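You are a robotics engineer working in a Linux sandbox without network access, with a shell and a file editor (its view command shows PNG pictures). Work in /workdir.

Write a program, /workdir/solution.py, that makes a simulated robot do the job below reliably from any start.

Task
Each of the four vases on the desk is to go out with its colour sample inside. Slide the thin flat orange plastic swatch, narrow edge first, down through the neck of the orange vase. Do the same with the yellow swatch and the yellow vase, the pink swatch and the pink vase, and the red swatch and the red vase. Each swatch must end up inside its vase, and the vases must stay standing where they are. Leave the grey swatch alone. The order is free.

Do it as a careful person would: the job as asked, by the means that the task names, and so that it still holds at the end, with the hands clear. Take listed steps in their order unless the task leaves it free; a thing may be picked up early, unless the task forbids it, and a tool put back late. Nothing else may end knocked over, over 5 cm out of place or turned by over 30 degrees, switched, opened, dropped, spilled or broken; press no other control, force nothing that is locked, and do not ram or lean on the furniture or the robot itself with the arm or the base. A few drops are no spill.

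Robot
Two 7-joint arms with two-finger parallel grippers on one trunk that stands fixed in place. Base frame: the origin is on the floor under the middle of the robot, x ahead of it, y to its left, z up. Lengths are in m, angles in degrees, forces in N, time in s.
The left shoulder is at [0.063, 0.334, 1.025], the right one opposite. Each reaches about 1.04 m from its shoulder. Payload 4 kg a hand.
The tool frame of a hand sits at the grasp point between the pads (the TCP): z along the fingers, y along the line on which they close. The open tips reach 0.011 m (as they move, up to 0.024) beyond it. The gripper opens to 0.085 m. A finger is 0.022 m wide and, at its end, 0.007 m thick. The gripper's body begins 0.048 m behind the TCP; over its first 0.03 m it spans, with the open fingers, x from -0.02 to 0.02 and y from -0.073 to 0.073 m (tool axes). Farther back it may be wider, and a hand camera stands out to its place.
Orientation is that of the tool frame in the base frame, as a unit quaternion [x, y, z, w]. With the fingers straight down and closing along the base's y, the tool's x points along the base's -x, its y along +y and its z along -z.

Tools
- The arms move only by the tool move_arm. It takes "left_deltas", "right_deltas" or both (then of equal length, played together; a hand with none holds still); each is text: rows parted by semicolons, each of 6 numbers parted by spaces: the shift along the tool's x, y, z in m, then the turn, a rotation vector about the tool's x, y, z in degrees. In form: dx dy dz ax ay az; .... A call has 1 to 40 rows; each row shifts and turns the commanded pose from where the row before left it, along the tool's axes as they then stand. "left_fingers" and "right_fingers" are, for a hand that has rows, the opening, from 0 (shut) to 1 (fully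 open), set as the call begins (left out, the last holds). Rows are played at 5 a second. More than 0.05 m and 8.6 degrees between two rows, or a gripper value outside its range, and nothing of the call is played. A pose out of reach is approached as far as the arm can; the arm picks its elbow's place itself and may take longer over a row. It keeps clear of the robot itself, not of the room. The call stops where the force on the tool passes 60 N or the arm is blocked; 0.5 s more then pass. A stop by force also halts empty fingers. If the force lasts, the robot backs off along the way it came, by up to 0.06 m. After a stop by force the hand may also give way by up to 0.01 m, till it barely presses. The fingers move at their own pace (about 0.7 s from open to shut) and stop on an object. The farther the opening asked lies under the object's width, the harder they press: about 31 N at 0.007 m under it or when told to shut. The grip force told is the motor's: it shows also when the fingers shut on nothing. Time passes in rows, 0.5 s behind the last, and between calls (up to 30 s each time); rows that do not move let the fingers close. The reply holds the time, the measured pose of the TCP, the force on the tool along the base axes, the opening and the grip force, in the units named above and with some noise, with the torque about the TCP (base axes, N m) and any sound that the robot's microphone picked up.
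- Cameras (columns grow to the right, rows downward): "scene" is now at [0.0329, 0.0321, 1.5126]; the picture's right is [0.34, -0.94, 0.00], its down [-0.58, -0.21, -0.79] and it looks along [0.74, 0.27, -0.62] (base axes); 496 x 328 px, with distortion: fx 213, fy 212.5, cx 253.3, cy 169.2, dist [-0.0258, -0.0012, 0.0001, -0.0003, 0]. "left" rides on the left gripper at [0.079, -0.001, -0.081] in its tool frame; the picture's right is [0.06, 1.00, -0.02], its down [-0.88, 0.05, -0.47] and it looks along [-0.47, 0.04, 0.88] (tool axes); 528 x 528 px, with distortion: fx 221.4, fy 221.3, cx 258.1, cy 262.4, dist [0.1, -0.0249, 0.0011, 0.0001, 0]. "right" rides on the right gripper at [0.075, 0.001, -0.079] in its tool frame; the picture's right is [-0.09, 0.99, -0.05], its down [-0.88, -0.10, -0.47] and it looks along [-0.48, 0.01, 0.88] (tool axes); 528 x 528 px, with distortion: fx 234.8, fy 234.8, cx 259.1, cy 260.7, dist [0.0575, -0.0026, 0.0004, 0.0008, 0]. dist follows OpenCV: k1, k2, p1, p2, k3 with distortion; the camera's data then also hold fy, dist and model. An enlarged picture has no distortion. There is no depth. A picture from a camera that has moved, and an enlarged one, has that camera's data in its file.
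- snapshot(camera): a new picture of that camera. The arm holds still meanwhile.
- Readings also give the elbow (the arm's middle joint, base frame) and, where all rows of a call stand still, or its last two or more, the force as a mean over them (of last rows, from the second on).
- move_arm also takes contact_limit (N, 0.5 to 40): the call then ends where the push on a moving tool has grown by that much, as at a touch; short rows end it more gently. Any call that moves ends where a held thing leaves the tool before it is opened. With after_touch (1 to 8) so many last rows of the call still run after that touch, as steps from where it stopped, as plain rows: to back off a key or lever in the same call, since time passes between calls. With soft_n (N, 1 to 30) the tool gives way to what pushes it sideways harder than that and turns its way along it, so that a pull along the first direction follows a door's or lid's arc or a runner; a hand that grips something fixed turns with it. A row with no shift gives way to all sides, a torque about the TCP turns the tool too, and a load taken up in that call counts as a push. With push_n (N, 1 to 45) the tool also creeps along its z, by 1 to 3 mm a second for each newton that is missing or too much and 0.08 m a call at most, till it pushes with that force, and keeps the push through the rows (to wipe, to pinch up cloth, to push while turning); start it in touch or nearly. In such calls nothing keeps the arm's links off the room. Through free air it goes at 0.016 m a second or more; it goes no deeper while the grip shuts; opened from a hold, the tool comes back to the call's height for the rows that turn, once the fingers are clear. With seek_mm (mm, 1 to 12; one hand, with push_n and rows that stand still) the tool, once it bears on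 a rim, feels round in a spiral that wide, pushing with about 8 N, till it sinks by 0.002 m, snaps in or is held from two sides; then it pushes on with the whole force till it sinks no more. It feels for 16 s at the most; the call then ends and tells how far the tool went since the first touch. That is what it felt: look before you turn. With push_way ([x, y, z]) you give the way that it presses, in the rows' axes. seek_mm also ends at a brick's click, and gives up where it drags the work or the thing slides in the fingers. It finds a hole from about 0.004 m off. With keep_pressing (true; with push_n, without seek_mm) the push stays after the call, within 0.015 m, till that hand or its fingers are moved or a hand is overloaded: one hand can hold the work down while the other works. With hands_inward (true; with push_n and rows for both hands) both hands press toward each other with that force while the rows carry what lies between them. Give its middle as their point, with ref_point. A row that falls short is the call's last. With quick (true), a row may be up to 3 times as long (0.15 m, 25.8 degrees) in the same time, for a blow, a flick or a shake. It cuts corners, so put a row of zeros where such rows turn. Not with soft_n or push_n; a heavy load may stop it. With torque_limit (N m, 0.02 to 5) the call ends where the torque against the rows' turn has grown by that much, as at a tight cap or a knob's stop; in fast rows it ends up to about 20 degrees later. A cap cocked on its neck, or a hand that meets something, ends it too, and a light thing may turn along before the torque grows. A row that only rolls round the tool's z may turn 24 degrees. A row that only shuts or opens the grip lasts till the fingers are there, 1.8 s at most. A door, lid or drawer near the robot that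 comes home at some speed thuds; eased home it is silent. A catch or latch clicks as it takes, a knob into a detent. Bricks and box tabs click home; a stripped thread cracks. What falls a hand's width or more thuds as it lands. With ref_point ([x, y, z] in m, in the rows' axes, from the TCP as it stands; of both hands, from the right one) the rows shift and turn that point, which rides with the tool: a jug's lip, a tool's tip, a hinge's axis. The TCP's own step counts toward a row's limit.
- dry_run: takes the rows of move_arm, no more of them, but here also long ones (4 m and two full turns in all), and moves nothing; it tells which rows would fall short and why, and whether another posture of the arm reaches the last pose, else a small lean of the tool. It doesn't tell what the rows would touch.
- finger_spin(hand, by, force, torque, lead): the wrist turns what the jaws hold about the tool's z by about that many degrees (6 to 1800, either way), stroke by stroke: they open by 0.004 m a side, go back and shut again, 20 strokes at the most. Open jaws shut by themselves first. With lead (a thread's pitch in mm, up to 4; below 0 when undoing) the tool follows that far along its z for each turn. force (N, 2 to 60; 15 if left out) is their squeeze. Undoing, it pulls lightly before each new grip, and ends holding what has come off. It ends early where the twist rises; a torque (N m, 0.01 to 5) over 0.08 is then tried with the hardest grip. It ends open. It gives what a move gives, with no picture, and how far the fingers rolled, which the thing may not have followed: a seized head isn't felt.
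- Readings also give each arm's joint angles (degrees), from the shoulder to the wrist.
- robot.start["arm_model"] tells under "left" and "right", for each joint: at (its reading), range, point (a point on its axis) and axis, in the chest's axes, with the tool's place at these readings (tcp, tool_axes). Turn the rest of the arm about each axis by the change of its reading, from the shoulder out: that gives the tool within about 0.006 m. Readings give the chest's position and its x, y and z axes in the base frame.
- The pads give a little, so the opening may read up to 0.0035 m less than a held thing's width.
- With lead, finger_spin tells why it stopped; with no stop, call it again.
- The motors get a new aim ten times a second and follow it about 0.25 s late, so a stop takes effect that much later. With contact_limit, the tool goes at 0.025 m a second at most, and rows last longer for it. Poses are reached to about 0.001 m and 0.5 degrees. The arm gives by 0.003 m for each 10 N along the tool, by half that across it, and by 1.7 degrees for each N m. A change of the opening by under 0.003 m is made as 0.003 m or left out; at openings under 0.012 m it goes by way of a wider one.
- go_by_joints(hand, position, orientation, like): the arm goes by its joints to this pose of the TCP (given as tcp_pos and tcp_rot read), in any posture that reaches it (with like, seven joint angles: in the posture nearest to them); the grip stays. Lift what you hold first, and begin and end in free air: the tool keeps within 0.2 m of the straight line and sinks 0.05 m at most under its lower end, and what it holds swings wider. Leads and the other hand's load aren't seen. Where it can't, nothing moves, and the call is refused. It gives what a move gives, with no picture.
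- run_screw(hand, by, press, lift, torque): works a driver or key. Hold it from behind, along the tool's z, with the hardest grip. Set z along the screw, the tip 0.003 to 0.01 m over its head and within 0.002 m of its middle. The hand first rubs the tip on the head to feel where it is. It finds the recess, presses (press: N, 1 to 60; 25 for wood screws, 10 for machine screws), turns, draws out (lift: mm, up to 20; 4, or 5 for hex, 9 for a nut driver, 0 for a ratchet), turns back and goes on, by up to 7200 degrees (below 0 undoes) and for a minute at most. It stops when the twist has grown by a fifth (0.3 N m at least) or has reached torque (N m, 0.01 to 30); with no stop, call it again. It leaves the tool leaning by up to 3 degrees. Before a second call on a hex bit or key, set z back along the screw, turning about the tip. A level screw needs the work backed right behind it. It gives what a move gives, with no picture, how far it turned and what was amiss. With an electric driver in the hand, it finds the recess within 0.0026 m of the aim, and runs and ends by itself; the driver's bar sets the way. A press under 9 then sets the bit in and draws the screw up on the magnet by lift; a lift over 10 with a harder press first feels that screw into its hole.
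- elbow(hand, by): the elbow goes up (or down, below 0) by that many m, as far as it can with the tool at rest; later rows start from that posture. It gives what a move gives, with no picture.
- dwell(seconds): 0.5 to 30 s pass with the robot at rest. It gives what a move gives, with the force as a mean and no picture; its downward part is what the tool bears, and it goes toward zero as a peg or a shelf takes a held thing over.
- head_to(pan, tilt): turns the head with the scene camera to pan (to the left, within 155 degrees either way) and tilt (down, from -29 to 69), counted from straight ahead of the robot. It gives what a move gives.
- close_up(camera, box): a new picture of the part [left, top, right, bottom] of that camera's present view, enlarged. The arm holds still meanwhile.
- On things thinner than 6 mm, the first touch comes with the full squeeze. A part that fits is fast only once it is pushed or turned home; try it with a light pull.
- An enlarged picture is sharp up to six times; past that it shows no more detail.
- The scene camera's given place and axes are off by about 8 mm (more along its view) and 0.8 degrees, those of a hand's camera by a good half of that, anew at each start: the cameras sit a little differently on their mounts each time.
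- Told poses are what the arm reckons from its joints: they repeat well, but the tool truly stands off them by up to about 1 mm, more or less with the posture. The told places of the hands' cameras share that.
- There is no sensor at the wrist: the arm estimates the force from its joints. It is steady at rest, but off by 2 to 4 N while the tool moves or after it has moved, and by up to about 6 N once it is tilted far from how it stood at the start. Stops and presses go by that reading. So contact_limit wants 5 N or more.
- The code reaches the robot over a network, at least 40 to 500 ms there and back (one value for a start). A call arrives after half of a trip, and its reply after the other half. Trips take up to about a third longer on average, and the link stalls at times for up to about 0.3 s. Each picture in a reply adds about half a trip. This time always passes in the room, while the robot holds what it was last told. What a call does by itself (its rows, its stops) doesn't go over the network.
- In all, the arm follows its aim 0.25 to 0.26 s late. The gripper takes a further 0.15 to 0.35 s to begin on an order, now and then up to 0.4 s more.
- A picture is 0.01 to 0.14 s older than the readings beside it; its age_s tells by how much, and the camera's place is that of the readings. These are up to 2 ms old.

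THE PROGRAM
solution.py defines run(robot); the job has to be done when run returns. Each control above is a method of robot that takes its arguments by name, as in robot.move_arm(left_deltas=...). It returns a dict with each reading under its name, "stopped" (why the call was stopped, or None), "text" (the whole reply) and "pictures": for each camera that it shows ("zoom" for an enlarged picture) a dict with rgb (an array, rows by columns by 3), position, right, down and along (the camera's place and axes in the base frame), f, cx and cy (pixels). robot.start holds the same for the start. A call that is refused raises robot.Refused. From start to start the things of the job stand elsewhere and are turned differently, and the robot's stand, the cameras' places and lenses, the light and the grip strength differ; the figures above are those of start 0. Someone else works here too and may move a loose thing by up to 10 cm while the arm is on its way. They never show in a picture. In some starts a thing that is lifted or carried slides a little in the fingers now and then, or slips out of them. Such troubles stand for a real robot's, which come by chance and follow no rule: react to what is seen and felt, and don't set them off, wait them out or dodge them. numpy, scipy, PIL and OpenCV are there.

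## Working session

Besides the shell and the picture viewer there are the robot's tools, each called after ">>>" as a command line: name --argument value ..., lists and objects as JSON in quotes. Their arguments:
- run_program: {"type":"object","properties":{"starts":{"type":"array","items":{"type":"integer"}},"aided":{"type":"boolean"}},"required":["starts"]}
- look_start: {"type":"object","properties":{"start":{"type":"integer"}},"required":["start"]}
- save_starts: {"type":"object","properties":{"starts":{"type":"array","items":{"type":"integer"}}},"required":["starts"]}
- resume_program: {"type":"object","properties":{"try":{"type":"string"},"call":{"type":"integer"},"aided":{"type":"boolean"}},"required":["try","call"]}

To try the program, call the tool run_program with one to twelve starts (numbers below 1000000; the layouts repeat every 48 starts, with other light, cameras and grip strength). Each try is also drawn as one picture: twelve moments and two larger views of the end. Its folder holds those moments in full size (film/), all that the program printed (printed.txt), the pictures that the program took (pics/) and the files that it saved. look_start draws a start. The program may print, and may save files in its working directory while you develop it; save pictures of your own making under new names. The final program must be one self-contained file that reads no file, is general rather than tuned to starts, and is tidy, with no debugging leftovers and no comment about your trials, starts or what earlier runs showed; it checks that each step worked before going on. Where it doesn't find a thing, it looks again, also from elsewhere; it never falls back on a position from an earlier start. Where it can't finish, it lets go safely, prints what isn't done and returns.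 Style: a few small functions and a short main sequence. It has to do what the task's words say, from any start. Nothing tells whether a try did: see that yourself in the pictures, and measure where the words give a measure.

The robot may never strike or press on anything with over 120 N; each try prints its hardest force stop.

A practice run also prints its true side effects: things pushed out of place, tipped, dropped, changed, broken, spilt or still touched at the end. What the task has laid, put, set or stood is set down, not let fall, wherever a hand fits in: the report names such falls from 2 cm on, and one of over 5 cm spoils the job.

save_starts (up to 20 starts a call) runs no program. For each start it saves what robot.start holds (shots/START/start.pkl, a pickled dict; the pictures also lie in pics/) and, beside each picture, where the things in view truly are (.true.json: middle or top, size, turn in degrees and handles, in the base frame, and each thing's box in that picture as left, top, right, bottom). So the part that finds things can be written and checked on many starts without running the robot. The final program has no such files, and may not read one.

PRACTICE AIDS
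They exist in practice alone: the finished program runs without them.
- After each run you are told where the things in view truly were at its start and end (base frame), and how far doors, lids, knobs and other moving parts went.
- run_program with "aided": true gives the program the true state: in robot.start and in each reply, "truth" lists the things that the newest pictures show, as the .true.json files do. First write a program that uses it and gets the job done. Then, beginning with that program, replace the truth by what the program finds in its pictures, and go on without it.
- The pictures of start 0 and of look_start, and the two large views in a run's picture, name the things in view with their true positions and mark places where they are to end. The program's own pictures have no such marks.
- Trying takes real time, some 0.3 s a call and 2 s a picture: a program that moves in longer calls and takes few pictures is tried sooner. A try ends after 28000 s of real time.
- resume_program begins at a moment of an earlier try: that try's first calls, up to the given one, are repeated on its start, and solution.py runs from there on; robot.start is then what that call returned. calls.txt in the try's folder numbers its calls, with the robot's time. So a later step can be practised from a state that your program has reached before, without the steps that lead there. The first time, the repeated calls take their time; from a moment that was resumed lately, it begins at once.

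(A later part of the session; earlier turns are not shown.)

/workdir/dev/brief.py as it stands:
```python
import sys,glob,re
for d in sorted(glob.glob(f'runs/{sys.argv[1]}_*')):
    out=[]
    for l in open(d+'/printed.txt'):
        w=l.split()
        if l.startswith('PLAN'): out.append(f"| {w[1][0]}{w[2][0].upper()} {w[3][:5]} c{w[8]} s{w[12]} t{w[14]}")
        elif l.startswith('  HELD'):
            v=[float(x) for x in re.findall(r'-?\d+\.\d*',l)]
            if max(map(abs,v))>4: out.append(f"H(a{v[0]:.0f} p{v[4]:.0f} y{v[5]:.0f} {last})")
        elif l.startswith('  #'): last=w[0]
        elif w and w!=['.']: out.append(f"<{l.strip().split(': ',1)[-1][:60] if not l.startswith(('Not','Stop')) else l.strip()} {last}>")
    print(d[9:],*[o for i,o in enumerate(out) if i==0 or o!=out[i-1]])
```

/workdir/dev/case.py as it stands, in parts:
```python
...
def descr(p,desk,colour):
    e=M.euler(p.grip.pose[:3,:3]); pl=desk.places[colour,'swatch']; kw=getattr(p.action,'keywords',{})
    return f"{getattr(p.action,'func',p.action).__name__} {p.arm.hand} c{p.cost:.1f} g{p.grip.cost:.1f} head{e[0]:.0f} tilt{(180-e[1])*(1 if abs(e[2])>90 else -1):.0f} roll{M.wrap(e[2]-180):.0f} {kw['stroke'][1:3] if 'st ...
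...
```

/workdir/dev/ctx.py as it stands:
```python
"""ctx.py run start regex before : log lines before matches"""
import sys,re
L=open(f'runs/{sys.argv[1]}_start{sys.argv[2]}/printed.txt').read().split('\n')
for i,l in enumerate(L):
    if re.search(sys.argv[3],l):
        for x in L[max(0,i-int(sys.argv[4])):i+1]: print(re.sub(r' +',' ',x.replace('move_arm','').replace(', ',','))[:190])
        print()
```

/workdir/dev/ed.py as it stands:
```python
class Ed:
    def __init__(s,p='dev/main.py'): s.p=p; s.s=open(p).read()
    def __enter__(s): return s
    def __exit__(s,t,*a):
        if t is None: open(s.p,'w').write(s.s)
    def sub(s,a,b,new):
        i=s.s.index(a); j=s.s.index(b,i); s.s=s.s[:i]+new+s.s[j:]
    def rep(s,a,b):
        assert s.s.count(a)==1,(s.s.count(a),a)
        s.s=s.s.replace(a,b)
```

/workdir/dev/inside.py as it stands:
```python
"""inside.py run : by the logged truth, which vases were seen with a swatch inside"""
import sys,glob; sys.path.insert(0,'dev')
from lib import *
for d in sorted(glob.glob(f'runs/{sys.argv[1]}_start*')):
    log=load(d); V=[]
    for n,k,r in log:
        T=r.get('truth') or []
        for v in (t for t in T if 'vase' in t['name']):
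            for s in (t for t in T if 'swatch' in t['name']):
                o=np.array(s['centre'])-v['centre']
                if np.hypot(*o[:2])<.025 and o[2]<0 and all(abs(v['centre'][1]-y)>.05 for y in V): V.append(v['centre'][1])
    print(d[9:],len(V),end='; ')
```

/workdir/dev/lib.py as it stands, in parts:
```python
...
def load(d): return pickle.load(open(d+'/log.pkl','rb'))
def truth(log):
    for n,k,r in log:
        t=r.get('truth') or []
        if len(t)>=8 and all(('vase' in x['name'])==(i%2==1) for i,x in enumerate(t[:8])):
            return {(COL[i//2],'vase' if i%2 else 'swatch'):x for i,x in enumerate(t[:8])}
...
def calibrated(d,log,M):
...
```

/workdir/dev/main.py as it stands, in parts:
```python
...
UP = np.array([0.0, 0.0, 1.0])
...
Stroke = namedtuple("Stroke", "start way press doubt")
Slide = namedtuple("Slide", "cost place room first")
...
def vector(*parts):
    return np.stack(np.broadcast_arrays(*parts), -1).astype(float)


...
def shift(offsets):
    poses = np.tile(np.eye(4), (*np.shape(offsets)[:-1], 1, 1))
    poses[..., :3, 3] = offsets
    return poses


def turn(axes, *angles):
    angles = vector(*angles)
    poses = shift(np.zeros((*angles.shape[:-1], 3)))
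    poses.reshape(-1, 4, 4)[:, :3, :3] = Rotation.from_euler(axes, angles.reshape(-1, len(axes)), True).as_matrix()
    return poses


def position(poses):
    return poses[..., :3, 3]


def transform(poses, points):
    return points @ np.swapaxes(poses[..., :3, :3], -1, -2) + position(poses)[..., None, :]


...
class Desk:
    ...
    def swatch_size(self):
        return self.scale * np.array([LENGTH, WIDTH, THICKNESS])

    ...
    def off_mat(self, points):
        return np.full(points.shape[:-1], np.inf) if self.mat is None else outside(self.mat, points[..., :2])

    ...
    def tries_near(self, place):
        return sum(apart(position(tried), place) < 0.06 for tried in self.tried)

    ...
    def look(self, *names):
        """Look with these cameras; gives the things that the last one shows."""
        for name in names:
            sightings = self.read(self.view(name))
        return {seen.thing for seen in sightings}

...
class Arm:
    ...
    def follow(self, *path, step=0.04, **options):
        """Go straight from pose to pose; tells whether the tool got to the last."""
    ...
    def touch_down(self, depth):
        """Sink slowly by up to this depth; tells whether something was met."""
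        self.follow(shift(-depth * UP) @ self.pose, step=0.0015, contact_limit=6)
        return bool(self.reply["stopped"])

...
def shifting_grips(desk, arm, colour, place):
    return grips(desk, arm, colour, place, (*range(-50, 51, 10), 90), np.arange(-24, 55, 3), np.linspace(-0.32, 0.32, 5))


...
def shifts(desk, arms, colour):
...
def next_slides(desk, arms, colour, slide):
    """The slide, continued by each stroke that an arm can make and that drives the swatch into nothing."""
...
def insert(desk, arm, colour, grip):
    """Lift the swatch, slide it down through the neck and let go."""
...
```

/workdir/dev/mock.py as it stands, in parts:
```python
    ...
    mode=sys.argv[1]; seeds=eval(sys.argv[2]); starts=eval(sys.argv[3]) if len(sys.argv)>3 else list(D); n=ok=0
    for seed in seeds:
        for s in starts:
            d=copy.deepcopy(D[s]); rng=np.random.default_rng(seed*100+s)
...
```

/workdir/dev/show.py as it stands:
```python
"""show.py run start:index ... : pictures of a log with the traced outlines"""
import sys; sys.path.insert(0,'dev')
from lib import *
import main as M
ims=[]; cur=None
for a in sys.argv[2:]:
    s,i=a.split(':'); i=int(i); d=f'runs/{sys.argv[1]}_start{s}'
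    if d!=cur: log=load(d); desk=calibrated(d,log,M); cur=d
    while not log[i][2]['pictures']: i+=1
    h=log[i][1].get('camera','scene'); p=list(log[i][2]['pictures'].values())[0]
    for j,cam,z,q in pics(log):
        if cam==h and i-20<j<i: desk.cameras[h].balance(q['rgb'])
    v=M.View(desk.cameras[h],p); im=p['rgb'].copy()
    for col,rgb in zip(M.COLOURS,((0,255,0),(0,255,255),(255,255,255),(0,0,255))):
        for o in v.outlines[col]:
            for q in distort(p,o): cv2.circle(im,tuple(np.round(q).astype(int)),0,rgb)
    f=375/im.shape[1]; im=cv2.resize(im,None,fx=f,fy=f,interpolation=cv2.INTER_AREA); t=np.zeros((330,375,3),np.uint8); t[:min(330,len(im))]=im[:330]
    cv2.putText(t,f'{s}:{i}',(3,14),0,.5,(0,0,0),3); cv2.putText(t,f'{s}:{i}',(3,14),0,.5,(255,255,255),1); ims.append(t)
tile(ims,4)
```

>>> run_program --starts '[53,58,60,76,49,55,65,73]' --aided true

```text
start 53: the program ran to its end; ended at 844 s after 443 calls; force stops 0; side effects: none; picture: runs/018_start53/film.png
truly, at the start (base frame, m): colour swatch middle [0.848, -0.313, 0.712], turned 175.0 degrees; printed vase middle [0.698, -0.38, 0.774], turned -83.0 degrees; colour swatch middle [0.801, -0.421, 0.712], turned 36.0 degrees; printed vase middle [0.688, -0.173, 0.774], turned -152.0 degrees; colour swatch middle [0.899, 0.21, 0.715], turned 3.0 degrees; printed vase middle [0.749, 0.091, 0.774], turned 5.0 degrees; colour swatch middle [0.883, 0.265, 0.715], turned -17.0 degrees; printed vase middle [0.775, 0.286, 0.774], turned 161.0 degrees
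truly, at the end (base frame, m): colour swatch middle [0.699, -0.376, 0.739], turned -106.0 degrees; printed vase middle [0.697, -0.38, 0.774], turned -84.0 degrees; colour swatch middle [0.688, -0.174, 0.748], turned -90.0 degrees; printed vase middle [0.688, -0.173, 0.774], turned -152.0 degrees; printed vase middle [0.748, 0.091, 0.774], turned 5.0 degrees; printed vase middle [0.775, 0.286, 0.774], turned 161.0 degrees
truly, parts that move: upper file drawer slides from 0 (shut) to 320 (open) mm: 0 at the start, 0 to 0 on the way, 0 at the end
                                                                                                                                                                                                                                                                                                                                                                                                                                                                                                                                                                                                                                                                                                                                                                                                                                                                                                                                                                                                                                                                                                                                                                                                                                                                                                                                                                                                                                                                                                                                                                                                                                                                                                                                                                                                                                                                                                                  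                                                                                                                                                                                                                                                                                                                                                                                                                                                                                                                                                                                                                                                                                .

start 58: the program ran to its end; ended at 522 s after 288 calls; force stops 0; side effects: none; picture: runs/018_start58/film.png
truly, at the start (base frame, m): colour swatch middle [0.784, -0.179, 0.694], turned 17.0 degrees; printed vase middle [0.677, -0.283, 0.749], turned -9.0 degrees; colour swatch middle [0.774, -0.306, 0.694], turned 1.0 degrees; printed vase middle [0.615, -0.094, 0.749], turned -141.0 degrees; colour swatch middle [0.842, 0.217, 0.697], turned 147.0 degrees; printed vase middle [0.675, 0.145, 0.749], turned 151.0 degrees; colour swatch middle [0.833, 0.367, 0.697], turned -153.0 degrees; printed vase middle [0.737, 0.332, 0.749], turned -106.0 degrees
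truly, at the end (base frame, m): colour swatch middle [0.676, -0.284, 0.72], turned -8.0 degrees; printed vase middle [0.678, -0.284, 0.749], turned -9.0 degrees; printed vase middle [0.614, -0.095, 0.749], turned -141.0 degrees; colour swatch middle [0.663, 0.144, 0.726], turned -133.0 degrees; printed vase middle [0.672, 0.144, 0.749], turned 151.0 degrees; colour swatch middle [0.738, 0.329, 0.726], turned -110.0 degrees; printed vase middle [0.737, 0.331, 0.749], turned -106.0 degrees
truly, parts that move: printer job dial turns from 0 (shut) to 150 (open) degrees: 0 at the start, 0 to 0 on the way, 0 at the end; filament printer door turns from 0 (shut) to 100 (open) degrees: 0 at the start, 0 to 0 on the way, 0 at the end
                                                                                                                                                                                                                                                                                                                                                                                                                                                                                                                                                                                                                                                                                                                                                                                                                                                                                                                                                                                                                                                                                                                                                                                                                                                                                                                                                                                                                                                                                                                                                                                                                                                                                                                          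                                                                                                                                                                                                                                                                                                                                                                                                                                                                                                                                                                                                                                                                                                                                                                                                                                                                        .

start 60: the program ran to its end; ended at 758 s after 419 calls; force stops 1, the hardest at 65 N; side effects: none; picture: runs/018_start60/film.png
truly, at the start (base frame, m): colour swatch middle [0.816, -0.281, 0.694], turned -65.0 degrees; printed vase middle [0.737, -0.355, 0.75], turned 102.0 degrees; colour swatch middle [0.836, -0.413, 0.694], turned -45.0 degrees; printed vase middle [0.723, -0.15, 0.75], turned 130.0 degrees; colour swatch middle [0.904, 0.211, 0.697], turned 88.0 degrees; printed vase middle [0.638, 0.114, 0.75], turned 66.0 degrees; colour swatch middle [0.887, 0.345, 0.697], turned 80.0 degrees; printed vase middle [0.786, 0.295, 0.75], turned 15.0 degrees
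truly, at the end (base frame, m): printed vase middle [0.737, -0.355, 0.75], turned 102.0 degrees; printed vase middle [0.724, -0.148, 0.75], turned 130.0 degrees; printed vase middle [0.639, 0.114, 0.75], turned 66.0 degrees; colour swatch middle [0.785, 0.291, 0.721], turned -36.0 degrees; printed vase middle [0.783, 0.292, 0.75], turned 15.0 degrees
truly, parts that move: filament printer door turns from 0 (shut) to 100 (open) degrees: 0 at the start, 0 to 0 on the way, 0 at the end; fourth white drawer slides from 0 (shut) to 334 (open) mm: 0 at the start, 0 to 0 on the way, 0 at the end
                                                                                                                                                                                                                                                                                                                                                                                                                                                                                                                                                                                                                                                                                                                                                                                                                                                                                                                                                                                                                                                                                                                                                                                                                                                                                                                                                                                                                                                                                                                                                                                                                                                                                                                                                                                                                                                                       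                                                                                                                                                                                                                                                                                                                                                                                                                                                                                                                                                                                                                                                                                                                           .

start 76: the program ran to its end; ended at 636 s after 314 calls; force stops 0; side effects: none; picture: runs/018_start76/film.png
truly, at the start (base frame, m): colour swatch middle [0.824, -0.262, 0.826], turned 88.0 degrees; printed vase middle [0.71, -0.425, 0.889], turned -136.0 degrees; colour swatch middle [0.835, -0.404, 0.826], turned -17.0 degrees; printed vase middle [0.656, -0.148, 0.889], turned 67.0 degrees; colour swatch middle [0.872, 0.164, 0.829], turned 104.0 degrees; printed vase middle [0.644, 0.131, 0.889], turned 79.0 degrees; colour swatch middle [0.891, 0.376, 0.829], turned 72.0 degrees; printed vase middle [0.761, 0.31, 0.889], turned -99.0 degrees
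truly, at the end (base frame, m): printed vase middle [0.71, -0.429, 0.889], turned -136.0 degrees; printed vase middle [0.659, -0.148, 0.889], turned 67.0 degrees; printed vase middle [0.644, 0.131, 0.889], turned 79.0 degrees; colour swatch middle [0.765, 0.299, 0.861], turned -62.0 degrees; printed vase middle [0.761, 0.309, 0.889], turned -99.0 degrees
                                                                                                                                                                                                                                                                                                                                                                                                                                                                                                                                                                                                                                                                                                                                                                                                                                                                                                                                                                                                                                                                                                                                                                                                                                                                                                                                                                                                                                                                                                                                                                                                                                                                                                                                                                                                                                                                                                                                                                                                                                                                                                                        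                                                                                                                                                                                                                                                                                                                                                                                                                                                                          .

start 49: the program ran to its end; ended at 400 s after 206 calls; force stops 0; side effects: none; picture: runs/018_start49/film.png
truly, at the start (base frame, m): colour swatch middle [0.801, -0.183, 0.81], turned -167.0 degrees; printed vase middle [0.647, -0.247, 0.879], turned -6.0 degrees; colour swatch middle [0.767, -0.281, 0.81], turned -141.0 degrees; printed vase middle [0.68, -0.043, 0.879], turned -102.0 degrees; colour swatch middle [0.809, 0.389, 0.813], turned -83.0 degrees; printed vase middle [0.621, 0.281, 0.879], turned 153.0 degrees; printed vase middle [0.638, 0.448, 0.879], turned -16.0 degrees
truly, at the end (base frame, m): colour swatch middle [0.65, -0.243, 0.84], turned 61.0 degrees; printed vase middle [0.647, -0.247, 0.879], turned -6.0 degrees; printed vase middle [0.679, -0.044, 0.879], turned -102.0 degrees; colour swatch middle [0.625, 0.277, 0.842], turned 112.0 degrees; printed vase middle [0.623, 0.28, 0.879], turned 153.0 degrees; colour swatch middle [0.636, 0.451, 0.842], turned 164.0 degrees; printed vase middle [0.64, 0.45, 0.879], turned -16.0 degrees
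truly, parts that move: top white drawer slides from 0 (shut) to 383 (open) mm: 73.5 at the start, 73.5 to 73.5 on the way, 73.5 at the end
                                                                                                                                                                                                                                                                                                                                                                                                                                                                                                                                                                                                                                                                                                                                                                                                                                                                                                                                                                                                                                                                                                                                                                                                                                                                                                                                                                                                                                                                                                                                                                                                                                                                                                                                                                                                                                                                                                                                                                                                                                                                                                                                                                                                                                                                                                                                                    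                                                                                                                                                                                                                                              .

start 55: the program ran to its end; ended at 843 s after 415 calls; force stops 0; side effects: none; picture: runs/018_start55/film.png
truly, at the start (base frame, m): colour swatch middle [0.868, -0.239, 0.791], turned -16.0 degrees; printed vase middle [0.726, -0.325, 0.853], turned 18.0 degrees; colour swatch middle [0.852, -0.364, 0.791], turned 146.0 degrees; printed vase middle [0.684, -0.124, 0.853], turned -85.0 degrees; colour swatch middle [0.862, 0.297, 0.794], turned 48.0 degrees; printed vase middle [0.637, 0.171, 0.853], turned 23.0 degrees; colour swatch middle [0.861, 0.386, 0.794], turned 125.0 degrees; printed vase middle [0.724, 0.387, 0.853], turned -51.0 degrees
truly, at the end (base frame, m): printed vase middle [0.724, -0.325, 0.853], turned 19.0 degrees; colour swatch middle [0.684, -0.124, 0.827], turned -75.0 degrees; printed vase middle [0.684, -0.125, 0.853], turned -85.0 degrees; printed vase middle [0.637, 0.171, 0.853], turned 23.0 degrees; printed vase middle [0.722, 0.389, 0.853], turned -51.0 degrees
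                                                                                                                                                                                                                                                                                                                                                                                                                                                                                                                                                                                                                                                                                                                                                                                                                                                                                                                                                                                                                                                                                                                                                                                                                                                                                                                                                                                                                                                                                                                                                                                                                                                                                                                                                                                                                                                                                                                                                                                                                                                                                                                                                                                                                                                                                                                                                                                                                                                                                                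                                                                                                  .

start 65: the program ran to its end; ended at 436 s after 236 calls; force stops 0; side effects: none; picture: runs/018_start65/film.png
truly, at the start (base frame, m): colour swatch middle [0.834, -0.134, 0.691], turned -2.0 degrees; printed vase middle [0.695, -0.254, 0.748], turned 69.0 degrees; colour swatch middle [0.818, -0.228, 0.691], turned 45.0 degrees; printed vase middle [0.625, -0.027, 0.748], turned 23.0 degrees; colour swatch middle [0.831, 0.334, 0.694], turned -156.0 degrees; printed vase middle [0.665, 0.23, 0.748], turned 166.0 degrees; colour swatch middle [0.807, 0.417, 0.694], turned 33.0 degrees; printed vase middle [0.675, 0.384, 0.748], turned 106.0 degrees
truly, at the end (base frame, m): printed vase middle [0.696, -0.255, 0.748], turned 69.0 degrees; printed vase middle [0.624, -0.028, 0.748], turned 23.0 degrees; colour swatch middle [0.668, 0.23, 0.718], turned -4.0 degrees; printed vase middle [0.665, 0.23, 0.748], turned 166.0 degrees; colour swatch middle [0.678, 0.389, 0.724], turned 67.0 degrees; printed vase middle [0.676, 0.384, 0.748], turned 106.0 degrees
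                                                                                                                                                                                                                                                                                                                                                                                                                                                                                                                                                                                                                                                                                                                                                                                                                                                                                                                                                                                                                                                                                                                                                                                                                                                                                                                                                                                                                                                                                                                                                                                                                                                                                                                                                                                                                                                                                                                                                                                                                                                                                                                                                                                                                                                                                                                                                                                                                                                                                                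                                                                                                  .

start 73: the program ran to its end; ended at 796 s after 414 calls; force stops 0; side effects: none; picture: runs/018_start73/film.png
truly, at the start (base frame, m): colour swatch middle [0.818, -0.223, 0.783], turned -22.0 degrees; printed vase middle [0.693, -0.286, 0.843], turned -86.0 degrees; colour swatch middle [0.8, -0.301, 0.783], turned 72.0 degrees; printed vase middle [0.711, -0.098, 0.843], turned 171.0 degrees; colour swatch middle [0.876, 0.324, 0.786], turned -169.0 degrees; printed vase middle [0.583, 0.191, 0.843], turned 47.0 degrees; colour swatch middle [0.873, 0.402, 0.786], turned 83.0 degrees; printed vase middle [0.738, 0.386, 0.843], turned 7.0 degrees
truly, at the end (base frame, m): colour swatch middle [0.701, -0.281, 0.816], turned 38.0 degrees; printed vase middle [0.692, -0.285, 0.843], turned -87.0 degrees; printed vase middle [0.711, -0.096, 0.843], turned 170.0 degrees; printed vase middle [0.583, 0.191, 0.843], turned 47.0 degrees; printed vase middle [0.739, 0.385, 0.843], turned 7.0 degrees
                                                                                                                                                                                                                                                                                                                                                                                                                                                                                                                                                                                                                                                                                                                                                                                                                                                                                                                                                                                                                                                                                                                                                                                                                                                                                          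                                                                                                                                                                                                                                                                                                                                                                                                                                                                                                                                                                                                                                                                                                                                                                                                                                                                                                                                                                                                                                                                                                                                                                                                                                                                                                        .
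```

```bash
cd /workdir && export OMP_NUM_THREADS=1 && cp dev/main.py solution.py; python dev/brief.py 018 | sed 's/<test drop[^>]*>//g; s/inser /in /g; s/ s0 / /g' | cut -c1-1300; python dev/inside.py 018; python dev/ctx.py 018 60 "60 N|passed|blocked" 6
```

```text
start49 | pL shift c6.9 s20 t27 | pL in c0.3 t30 | rL in c0.3 t30 | oR in c0.6 t20 | yR shift c3.9 t18 | yR in c0.7 t15 <All four swatches are in their vases. #206>
start53 | pL in c1.8 t20 | rL push c15.9 s62 t40 | rL shift c15.9 s-10 t24 | rL in c0.3 t25 | oR in c0.3 t25 <the swatch slipped out #148> | oR in c0.6 t20 <the swatch slipped out #167> | oR shift c3.7 s90 t15 | oR in c0.3 t25 | yR shift c4.9 t12 | yR in c0.6 t15 <the swatch slipped out #262> | yR in c5.9 t15 <DROP at 8 #279>  | yR in c0.3 t30 <DROP at 11 #299>  | yR in c8.4 t20 <DROP at 9 #321>  | yR shift c3.4 s90 t30 <the swatch slipped out #343> | yR shift c6.4 s90 t30 | yR in c0.3 t35 <the swatch slipped out #384> | yR shift c3.6 s90 t24 | yL in c0.3 t30 <All four swatches are in their vases. #443>
start55 | pL in c0.3 t30 <DROP at 10 #39>  | pL shift c4.1 t15 | pL in c0.6 t15 | rL shift c3.9 s90 t24 | rL in c0.3 t35 <DROP at 10 #136>  | rL in c2.7 t35 | oR in c0.3 t30 <the swatch slipped out #200> | oR drag c9.0 s-24 t35 | oR shift c11.9 s-20 t54 <the swatch slipped out #235> | oR shift c23.1 s90 t12 | yR shift c4.3 t24 | yR in c0.5 t20 <DROP at 10 #296>  | yR shift c3.7 t24 | yR in c0.3 t30 <DROP at 11 #340>  | oR in c1.1 t15 H(a2 p4 y-0 #362) | yL in c0.3 t30 <All four swatches are in their vases. #415>
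start58 | pL in c0.5 t20 | rL shift c7.0 t15 | rL in c0.3 t25 <DROP at 8 #94>  | rL drag c24.8 s-18 t20 | rL push c33.8 s-13 t-40 | oR in c0.4 t20 | yR shift c4.6 t9 | yR in c0.3 t30 | rL shift c18.3 s20 t27 | rL in c1.1 t30 H(a0 p7 y-0 #268) <All four swatches are in their vases. #288>
start60 | pL shift c3.7 s90 t27 | pL in c0.4 t20 | rL push c10.0 s70 t25 | rL shift c10.6 s90 t21 | rL in c0.3 t30 <DROP at 10 #133>  | rL shift c15.2 s-10 t18 | oR in c1.2 t20 | yR shift c5.6 t18 | yR in c0.7 t25 | rL in c0.3 t25 <DROP at 8 #267>  | rL drag c8.5 s88 t30 | rL in c3.0 t15 <DROP at 10 #304>  | rL shift c4.2 t24 | rL in c0.6 t15 <DROP at 11 #348>  | rL nudge c0.2 s25 t35 | rL in c5.6 t25 <All four swatches are in their vases. #419>
start65 | pL in c0.3 t30 | rL in c1.8 t15 <DROP at 10 #72>  | rL drag c21.3 s-43 t-15 | rL in c13.4 t25 | oR in c0.3 t30 <DROP at 7 #146>  | oR drag c11.4 s-18 t35 | oR in c0.8 t30 | yR in c1.9 t15 <All four swatches are in their vases. #236>
start73 | pL in c0.4 t25 <DROP at 10 #39>  | pL in c0.3 t30 <DROP at 12 #59>  | rL shift c5.5 s90 t21 | rL in c0.3 t30 | oR in c1.0 t15 <DROP at 7 #156>  | oR shift c9.6 t9 <the swatch is not where it was #173> | oR shift c11.9 t-3 <the swatch is not where it was #186> | oR shift c12.7 t9 <the swatch is not where it was #199> | yR in c2.1 t50 <DROP at 10 #215>  | yR nudge c0.0 s-80 t25 | yR in c0.6 t15 | oR shift c14.0 t-3 <the swatch is not where it was #312> | oR shift c15.2 t21 | oR in c0.4 t20 <Not done for certain: the pink swatch was not let go in its vase and is nowhere in sight. #414>
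start76 | pL shift c3.9 s90 t42 | pL in c1.2 t25 | rL shift c6.7 s90 t30 | rL shift c4.2 s10 t39 | rL in c0.3 t30 <DROP at 7 #138>  | rL in c0.3 t30 | oR shift c3.3 s90 t30 | oR in c0.3 t30 <DROP at 10 #217>  | oR in c0.3 t25 <DROP at 9 #239>  | oR in c0.3 t30 | yR in c3.6 t15 <All four swatches are in their vases. #314>
start49 4; start53 4; start55 4; start58 4; start60 4; start65 4; start73 4; start76 4;  #147 t=293.2 l [0.864,0.3699,0.7296] [ 3 77 20 31 -19 56 -5] w 0.0472 F [-1.4,1.1,0.4] n 5 
 #148 t=294.2 l [0.8653,0.369,0.7273] [ 3 78 21 28 -19 57 -5] w 0.0472 F [-0.7,-0.5,1.4] n 2 
 #149 t=297.2 l [0.8666,0.3691,0.7184] [ 2 80 20 28 -19 57 -5] w 0.0472 F [-0.2,0.2,1.8] n 22 stopped in row 12 (left hand): the force on the tool changed by as much as was asked; the comman
 #150 t=298.2 l [0.8641,0.3689,0.7206] [ 3 78 20 30 -19 55 -5] w 0.0472 F [-0.8,0.4,0.2] n 2 
 #151 t=300.3 l [0.8641,0.3688,0.721] [ 3 78 20 30 -19 55 -5] w 0.0272 F [-1.8,0.2,0.3] n 2 
 #153 t=309.3 l [0.805,0.1597,0.7347] [ 24 72 24 45 -16 50 -27] w 0.0272 F [-0.1,1.4,-0.5] n 38 
 #154 t=312.4 l [0.8057,0.1604,0.7228] [ 25 73 24 45 -16 49 -28] w 0.0144 F [-2.4,0.5,1.8] n 35 stopped in row 13 (left hand): the force on the tool passed its limit at 65 N (the readings ar
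```

```bash
cd /workdir && export OMP_NUM_THREADS=1 && python dev/show.py 018 60:146 60:152 60:158 60:159 73:167 73:171 73:184 73:197; python dev/ctx.py 018 60 "#15[5-9]" 0 | grep .; python - <<'E'
import sys; sys.path.insert(0,'dev')
from lib import *
log=load('runs/018_start60')
print(log[154][2]['text'][-700:])
for i in (146,152,157,158,159,160):
    print(i,[ (x['centre'],x['yaw'],x['tilt']) for x in log[i][2].get('truth',[]) if 'swatch' in x['name'] and x['centre'][1]>0.13])
E
```

```text
 #155 t=313.4 l [0.806,0.1593,0.7228] [ 25 73 24 45 -16 49 -28] w 0.0176 F [-0.9,0.1,1.2] n 2 ['stops so far: 1,the hardest at 65 N']
 #156 t=314.8 l [0.8055,0.1598,0.7216] [ 25 73 24 46 -16 49 -28] w 0.0404 F [-1.2,0.1,-1.1] n 2 ['stops so far: 1,the hardest at 65 N']
 #157 t=316.7 l [0.8063,0.1602,0.8899] [ 24 62 25 36 -14 68 -28] w 0.0404 F [-0.8,0.9,-0.8] n 6 ['stops so far: 1,the hardest at 65 N']
 #158 t=318.3 l [0.8063,0.16,0.8902] [ 24 62 25 36 -14 68 -28] w 0.0852 F [-0.8,0.9,-0.9] n 2 ['stops so far: 1,the hardest at 65 N']
ght_tcp_pos: [0.4998, -0.3498, 1.1797]
right_tcp_rot: [0.912, 0.144, 0.379, -0.058]
right_force: [0.2, 2.1, 3.0]
right_torque: [-0.04, 0.38, 0.06]
right_grip_width: 0.0852
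right_finger_force: 0.0
right_joint angles: [-16.1, -9.0, 3.9, 106.7, -34.2, 49.4, 53.1]
right_elbow: [-0.0041, -0.317, 1.4411]
left joints allow a turn about the tool's z of: [230.0, -160.0]
chest position: [-0.0003, -0.0, 1.0247]
chest axes: [[1.0, 0.0, 0.0002], [0.0, 1.0, 0.0], [-0.0002, 0.0, 1.0]]
head pan, tilt: [0.0, 45.1]
stops so far: 1, the hardest at 65 N
stopped in row 13 (left hand): the force on the tool passed its limit at 65 N (the readings are from after the stop); the commanded pose is now the measured one
146 [([0.857, 0.367, 0.697], 22.0, 6)]
152 [([0.857, 0.367, 0.697], 21.0, 7)]
157 [([0.797, 0.177, 0.694], 33.0, 0)]
158 [([0.797, 0.177, 0.694], 33.0, 0)]
159 [([0.797, 0.177, 0.694], 33.0, 0)]
160 [([0.797, 0.177, 0.694], 33.0, 0)]
```

View /tmp/m.png

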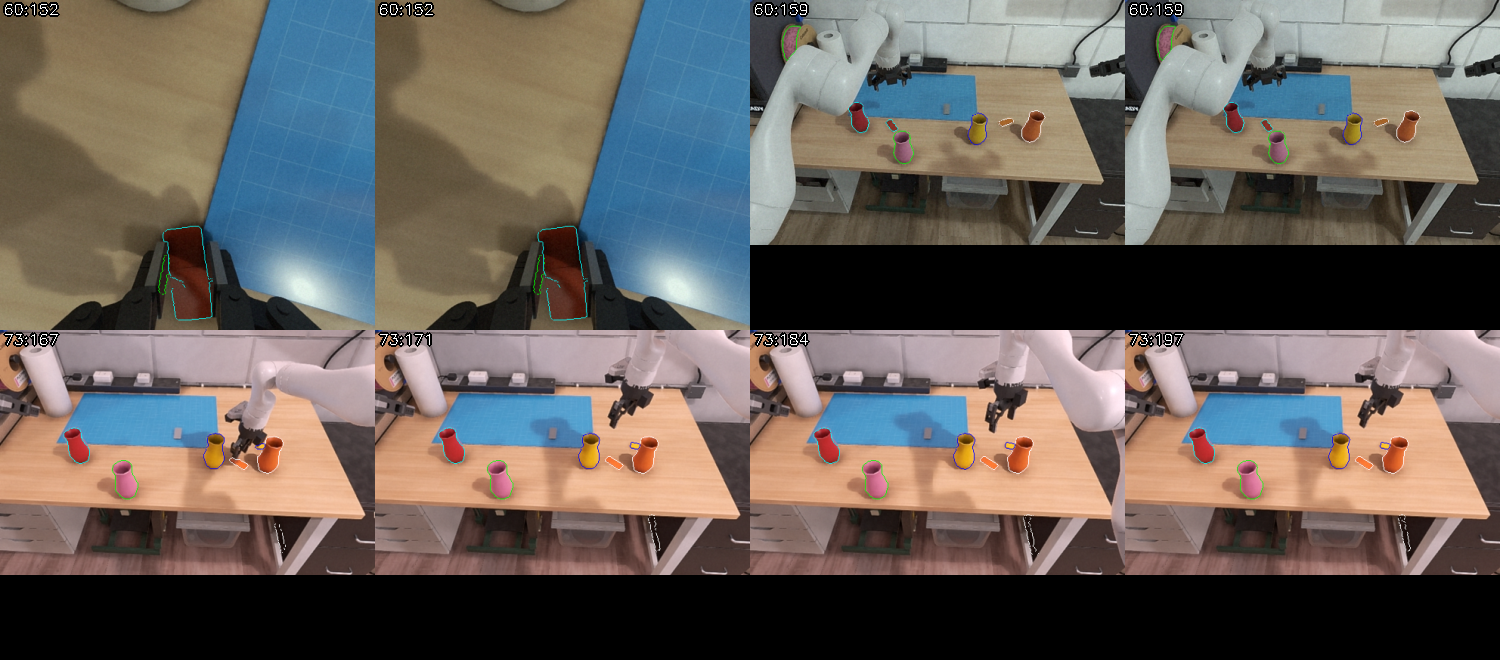

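```bash
cd /workdir && export OMP_NUM_THREADS=1 && python dev/show.py 018 73:164 73:168 73:181 73:194
```

```text
(no output)
```

View /tmp/m.png

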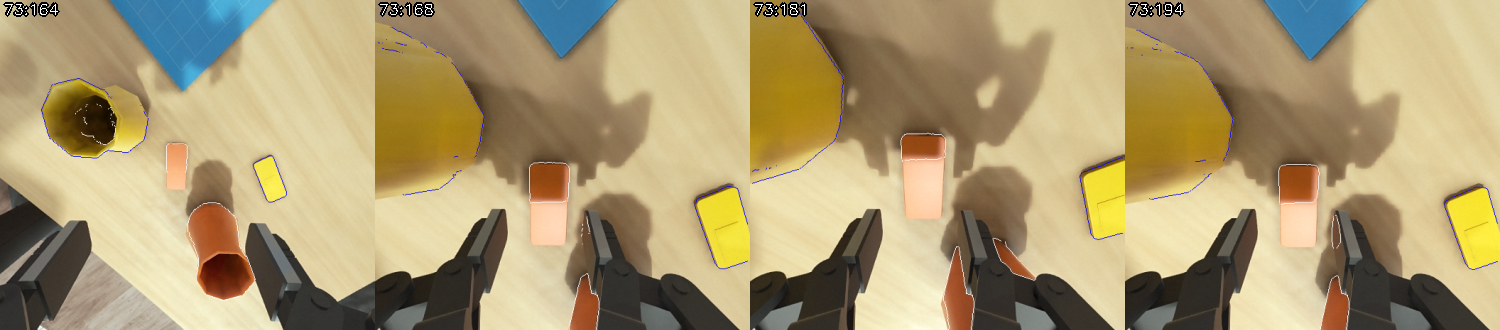

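```bash
cd /workdir && export OMP_NUM_THREADS=1 && PYTHONPATH=dev python - <<'E'
from ed import Ed
with Ed() as e:
    e.rep('''    for height in (0.035, 0.01):
        before = desk.places[swatch]
        if swatch not in desk.look("scene", arm.hand) and height < 0.02 and grip.opening:
''','''    confirmed = colour in desk.askew or desk.tries_near(desk.places[swatch]) > 1  # these were just searched for
    for height in (0.035, 0.01):
        before = desk.places[swatch]
        confirmed |= swatch in desk.look("scene", arm.hand)
        if height < 0.02 and not confirmed:
''')
    e.rep('''        arm.touch_down(0.05)
        arm.follow(shift(0.0005 * UP) @ arm.pose)
''','''        arm.touch_down(max(position(arm.pose - grip.pose)[2] - 0.005, 0))
''')
E
python - <<'E'
import sys; sys.path.insert(0,'dev')
from lib import *
import main as M
for d in sorted(glob.glob('runs/016_*')+glob.glob('runs/018_*')):
    log=load(d); desk=calibrated(d,log,M); t=truth(log)
    print(d[9:],round((desk.z-t['pink','vase']['foot_top_z'][0])*1e3,1),end='; ')
E
```

```text
start25 0.4; start26 -0.1; start27 1.4; start29 -0.2; start30 -0.4; start31 0.6; start32 1.1; start33 1.2; start34 -0.4; start35 0.8; start69 -0.3; start8 1.1; start49 -0.3; start53 0.5; start55 -0.3; start58 0.6; start60 1.3; start65 -0.4; start73 0.9; start76 1.4; 
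```

```bash
cd /workdir && export OMP_NUM_THREADS=1 && grep -n "confirmed\|touch_down" dev/main.py && cp dev/main.py dev/main_v2f.py && (timeout 400 python dev/mock.py qms "[7]" > /tmp/a.txt &  timeout 400 python dev/mock.py qs "[8]" > /tmp/b.txt; wait); cut -c1-250 /tmp/a.txt /tmp/b.txt; cat dev/main.py dev/rec.py > solution.py
```

```text
559:    def touch_down(self, depth):
929:    confirmed = colour in desk.askew or desk.tries_near(desk.places[swatch]) > 1  # these were just searched for
932:        confirmed |= swatch in desk.look("scene", arm.hand)
933:        if height < 0.02 and not confirmed:
949:    if not arm.touch_down(0.03):
1039:        arm.touch_down(max(position(arm.pose - grip.pose)[2] - 0.005, 0))
17 of 17
8 3 3 t 640 cpu 75 room 0 p10 p0 rE rE rE rE o0 y0 rE rE rE rE rE rE rE rE rE rE rE |  ["red: the swatch can't be reached where it lies"] 
16 of 17
```

```bash
cd /workdir && export OMP_NUM_THREADS=1 && PYTHONPATH=dev python - <<'E'
from ed import Ed
with Ed('dev/mock.py') as e:
    e.rep("    for seed in seeds:\n","""    if 'p' in mode:
        from case import descr
        _mp=M.make_plan
        def mp(desk,arms,c):
            p=_mp(desk,arms,c); print(c,desk.places[c,'swatch'],desk.places[c,'vase'][:2],descr(p,desk,c),'| shift',round(min([q.cost for q in M.shifts(desk,arms,c)],default=np.inf),1),'grip',round(min(M.shifting_grips(desk,a,c,desk.places[c,'swatch']).cost.min() for a in arms),1)); return p
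        M.make_plan=mp
    for seed in seeds:
""")
E
timeout 400 python dev/mock.py qsp "[8]" "[3]" | sed 's/  */ /g; s/array//g' | cut -c1-200; python - <<'E'
import pickle
d=pickle.load(open('/workdir/dev/desks.pkl','rb'))[3]; print(d['mat'],d['z'],d['scale'],d['places'])
E
```

```text
pink [ 0.906 0.388 59.377] [0.748 0.269] shift_swatch left c5.4 g2.2 head49 tilt39 roll0 at [0.001 0.002 0.025] | shift 5.4 grip 2.2
pink [ 0.906 0.388 25. ] [0.748 0.269] insert left c0.3 g0.3 head25 tilt25 roll0 at [-0.024 0. 0.026] | shift 3.1 grip 0.0
red [ 0.859 0.455 29.095] [0.758 0.448] slide_swatch left c17.8 g3.2 head-45 tilt50 roll-45 (([ 0.012, -0.022, 0. ]), 0) at [0.023 0.04 0.025] | shift 18.3 grip 12.0
red [ 0.859 0.445 11.318] [0.758 0.448] slide_swatch left c18.7 g3.0 head45 tilt30 roll45 (([-0.005, 0.025, 0. ]), 0) at [ 0.024 -0.032 0.027] | shift 21.0 grip 15.4
red [ 0.852 0.452 29.1 ] [0.758 0.448] slide_swatch left c28.9 g7.4 head-45 tilt45 roll-45 (([ 0.012, -0.022, 0. ]), 0) at [0.024 0.038 0.026] | shift inf grip 21.6
red [ 0.852 0.443 11.316] [0.758 0.448] slide_swatch left c26.0 g2.1 head60 tilt40 roll45 (([-0.005, 0.025, 0. ]), 0) at [ 0.021 -0.035 0.027] | shift inf grip 21.3
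orange [ 0.827 -0.1 54.577] [ 0.731 -0.236] insert right c0.7 g0.7 head55 tilt20 roll0 at [-0.021 0. 0.026] | shift 3.3 grip 0.1
yellow [ 0.872 -0.276 20.653] [ 0.63 -0.015] insert right c0.8 g0.8 head21 tilt20 roll0 at [-0.021 0. 0.026] | shift 3.2 grip 0.0
red [ 0.845 0.45 29.099] [0.758 0.448] slide_swatch left c40.0 g10.8 head-45 tilt35 roll-45 (([ 0.012, -0.022, 0. ]), 0) at [0.025 0.033 0.027] | shift inf grip inf
red [ 0.845 0.44 11.314] [0.758 0.448] slide_swatch left c34.3 g9.6 head60 tilt40 roll45 (([ 0.012, -0.059, 0. ]), 0) at [0.021 0.023 0.027] | shift inf grip inf
red [ 0.844 0.42 -51.197] [0.758 0.448] slide_swatch left c22.6 g2.2 head30 tilt25 roll45 (([0.047, 0.038, 0. ]), 0) at [ 0.026 -0.028 0.027] | shift inf grip inf
red [ 0.856 0.436 11.316] [0.758 0.448] slide_swatch left c25.6 g3.4 head60 tilt40 roll90 (([-0.005, 0.025, 0. ]), 0) at [ 0.016 -0.037 0.023] | shift 27.1 grip 15.4
red [ 0.85 0.443 29.093] [0.758 0.448] slide_swatch left c46.7 g15.7 head-45 tilt40 roll-45 (([ 0.012, -0.022, 0. ]), 0) at [0.024 0.035 0.027] | shift inf grip 18.0
red [ 0.849 0.434 11.151] [0.758 0.448] slide_swatch left c35.8 g4.4 head45 tilt40 roll45 (([-0.005, 0.025, 0. ]), 0) at [ 0.02 -0.035 0.027] | shift inf grip 22.4
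red [ 0.843 0.44 28.927] [0.758 0.448] slide_swatch left c62.4 g11.7 head60 tilt40 roll45 (([-0.019, 0.035, 0. ]), 0) at [ 0.02 -0.034 0.027] | shift inf grip inf
red [ 0.83 0.449 65.784] [0.758 0.448] slide_swatch left c90.6 g24.8 head-45 tilt-50 roll-90 (([ 0.036, -0.016, 0. ]), 0) at [0.028 0.042 0.021] | shift inf grip inf
red [ 0.84 0.436 28.901] [0.758 0.448] slide_swatch left c81.0 g15.5 head60 tilt35 roll45 (([-0.019, 0.035, 0. ]), 0) at [ 0.022 -0.033 0.027] | shift inf grip inf
red [ 0.827 0.444 65.754] [0.758 0.448] slide_swatch left c120.9 g23.6 head-45 tilt-50 roll-90 (([-0.01 , -0.023, 0. ]), 0) at [0.054 0.013 0.021] | shift inf grip inf
red [ 0.82 0.43 65.754] [0.758 0.448] slide_swatch left c104.8 g6.4 head60 tilt25 roll90 (([-0.023, 0.01 , 0. ]), 0) at [-0.027 -0.029 0.025] | shift inf grip inf
8 3 3 t 640 cpu 86 room 0 p10 p0 rE rE rE rE o0 y0 rE rE rE rE rE rE rE rE rE rE rE | ["red: the swatch can't be reached where it lies"] 
0 of 1
[[ 0.80985105  0.57971823]
 [ 0.8373336  -0.0416225 ]
 [ 1.1993309  -0.02561092]
 [ 1.1718483   0.5957298 ]] 0.7700332794646719 1.003666500238179 {('pink', 'vase'): array([  0.74592042,   0.26904408, 135.14801957]), ('red', 'vase'): array([ 0.74810558,  0.43965809, 53.72727706]), ('orange', 'vase'): array([  0.73539669,  -0.23799162, 151.02022417]), ('yellow', 'vase'): array([ 6.25505813e-01, -3.18867114e-02,  7.76110447e+01]), ('pink', 'swatch'): array([ 0.88276761,  0.37332876, 12.13387266]), ('orange', 'swatch'): array([ 8.47535050e-01, -9.38046437e-02,  1.39299539e+02]), ('yellow', 'swatch'): array([ 0.87011169, -0.29095648, 59.92226925]), ('grey', 'swatch'): array([0.90794752, 0.11816191, 2.32742923]), ('red', 'swatch'): array([ 0.86771382,  0.47195608, 14.47655884])}
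```

```bash
cd /workdir && export OMP_NUM_THREADS=1 && PYTHONPATH=dev python - <<'E'
from ed import Ed
with Ed() as e:
    e.sub("    edges = [(0, 0), (180, 0)","def next_slides(",'''    length, width, _ = desk.swatch_size()
    edges = [(0, 0), (180, 0), *itertools.product((90, 270), (0, -0.33, 0.33))]
    for (angle, aside), distance in itertools.product(edges, (0.018, 0.033, 0.05)):
        pose, contact = desk.pose(place) @ turn("Z", angle), vector(-(width if angle % 180 else length) / 2, aside * length, 0)
        swing = np.degrees(-contact[1] * distance / ((0.3 * length) ** 2 + contact @ contact))
        goal = position(pose @ shift(contact + (distance, 0, 0)) @ turn("Z", swing) @ shift(-contact))
        start, end = transform(pose, contact + vector((-0.014, distance - 0.007), 0, 0))
        uneven = (desk.off_mat(place) < 0) != (desk.off_mat(start) < 0.004)
        yield Stroke(start, end - start, 0, 1 + 8 * uneven + abs(swing) / 10), np.r_[goal[:2], place[2] + swing]


''')
    e.rep("slide.place).cost.min() / 2 for arm","slide.place).cost.min() for arm")
    e.rep("Slide(4 + 2 * desk.tries_near(place)","Slide(4 + 3 * desk.tries_near(place)")
E
timeout 400 python dev/mock.py qsp "[8]" "[3]" | sed 's/  */ /g; s/array//g' | cut -c1-200; (timeout 2500 sh -c 'python dev/near.py "range(0,60)" /tmp/m.png; python dev/mock.py qms "range(9,15)"' > /tmp/a.txt &  timeout 2500 sh -c 'python dev/near.py "range(60,120)" /tmp/m2.png;  python dev/mock.py qs "range(15,21)"' > /tmp/b.txt; wait); cut -c1-200 /tmp/a.txt /tmp/b.txt
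```

```text
pink [ 0.906 0.388 59.377] [0.748 0.269] shift_swatch left c5.4 g2.2 head49 tilt39 roll0 at [0.001 0.002 0.025] | shift 5.4 grip 2.2
pink [ 0.906 0.388 25. ] [0.748 0.269] insert left c0.3 g0.3 head25 tilt25 roll0 at [-0.024 0. 0.026] | shift 3.1 grip 0.0
red [ 0.859 0.455 29.095] [0.758 0.448] shift_swatch left c18.3 g12.0 head29 tilt21 roll0 at [0.02 0. 0.026] | shift 18.3 grip 12.0
red [ 0.859 0.365 25. ] [0.758 0.448] insert left c4.1 g4.1 head25 tilt15 roll0 at [-0.019 0. 0.026] | shift 5.2 grip 1.8
orange [ 0.827 -0.1 54.577] [ 0.731 -0.236] insert right c0.7 g0.7 head55 tilt20 roll0 at [-0.021 0. 0.026] | shift 3.3 grip 0.1
yellow [ 0.872 -0.276 20.653] [ 0.63 -0.015] insert right c0.8 g0.8 head21 tilt20 roll0 at [-0.021 0. 0.026] | shift 3.2 grip 0.0
1 of 1
Still running in the background as job /tmp/bash_jobs.1000/78e1ef8e327f (pid 8141).
```

```bash
sleep 560; cut -c1-200 /tmp/a.txt /tmp/b.txt
```

```text
25 22 True dist 55 cpu 65 room 0 rT rT rE rE rE rE rT r20 r0 set() 
41 3 False dist 59 cpu 15 room 0 rT rT rE {"the swatch can't be reached where it lies"} 
44 3 False dist 68 cpu 27 room -2 pT pT pE pT pT pT pT pT {"the swatch can't be reached where it lies"} 
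[ 2 10 27 13  4  3  0  0  0  1]
9 18 3 t 465 cpu 50 room 14 p20 p0 rE rE rE rE o0 y90 y0 rE rE | mv mv ["red: the swatch can't be reached where it lies"] 
101 of 102
64 22 True dist 46 cpu 14 room -2 pT pE p0 set() (['<module>', 'handle', 'slide_swatch'], array([0.642, 0.398, 0.767]), array([-15., 130.,   0.]), [])
[ 0 11 28 14  5  2]
18 5 3 t 706 cpu 88 room 4 p10 p0 rT rE rE rE o0 y0 y0 rE rE rE rE rE rE rE rT rT rT rT rT |  [] 
20 18 3 t 672 cpu 61 room 5 p20 p0 rE rE rE rE o0 yT y0 rE rE rE rT rT rT rT rT rT rT rT |  ["red: the swatch can't be reached where it lies"] 
100 of 102
```

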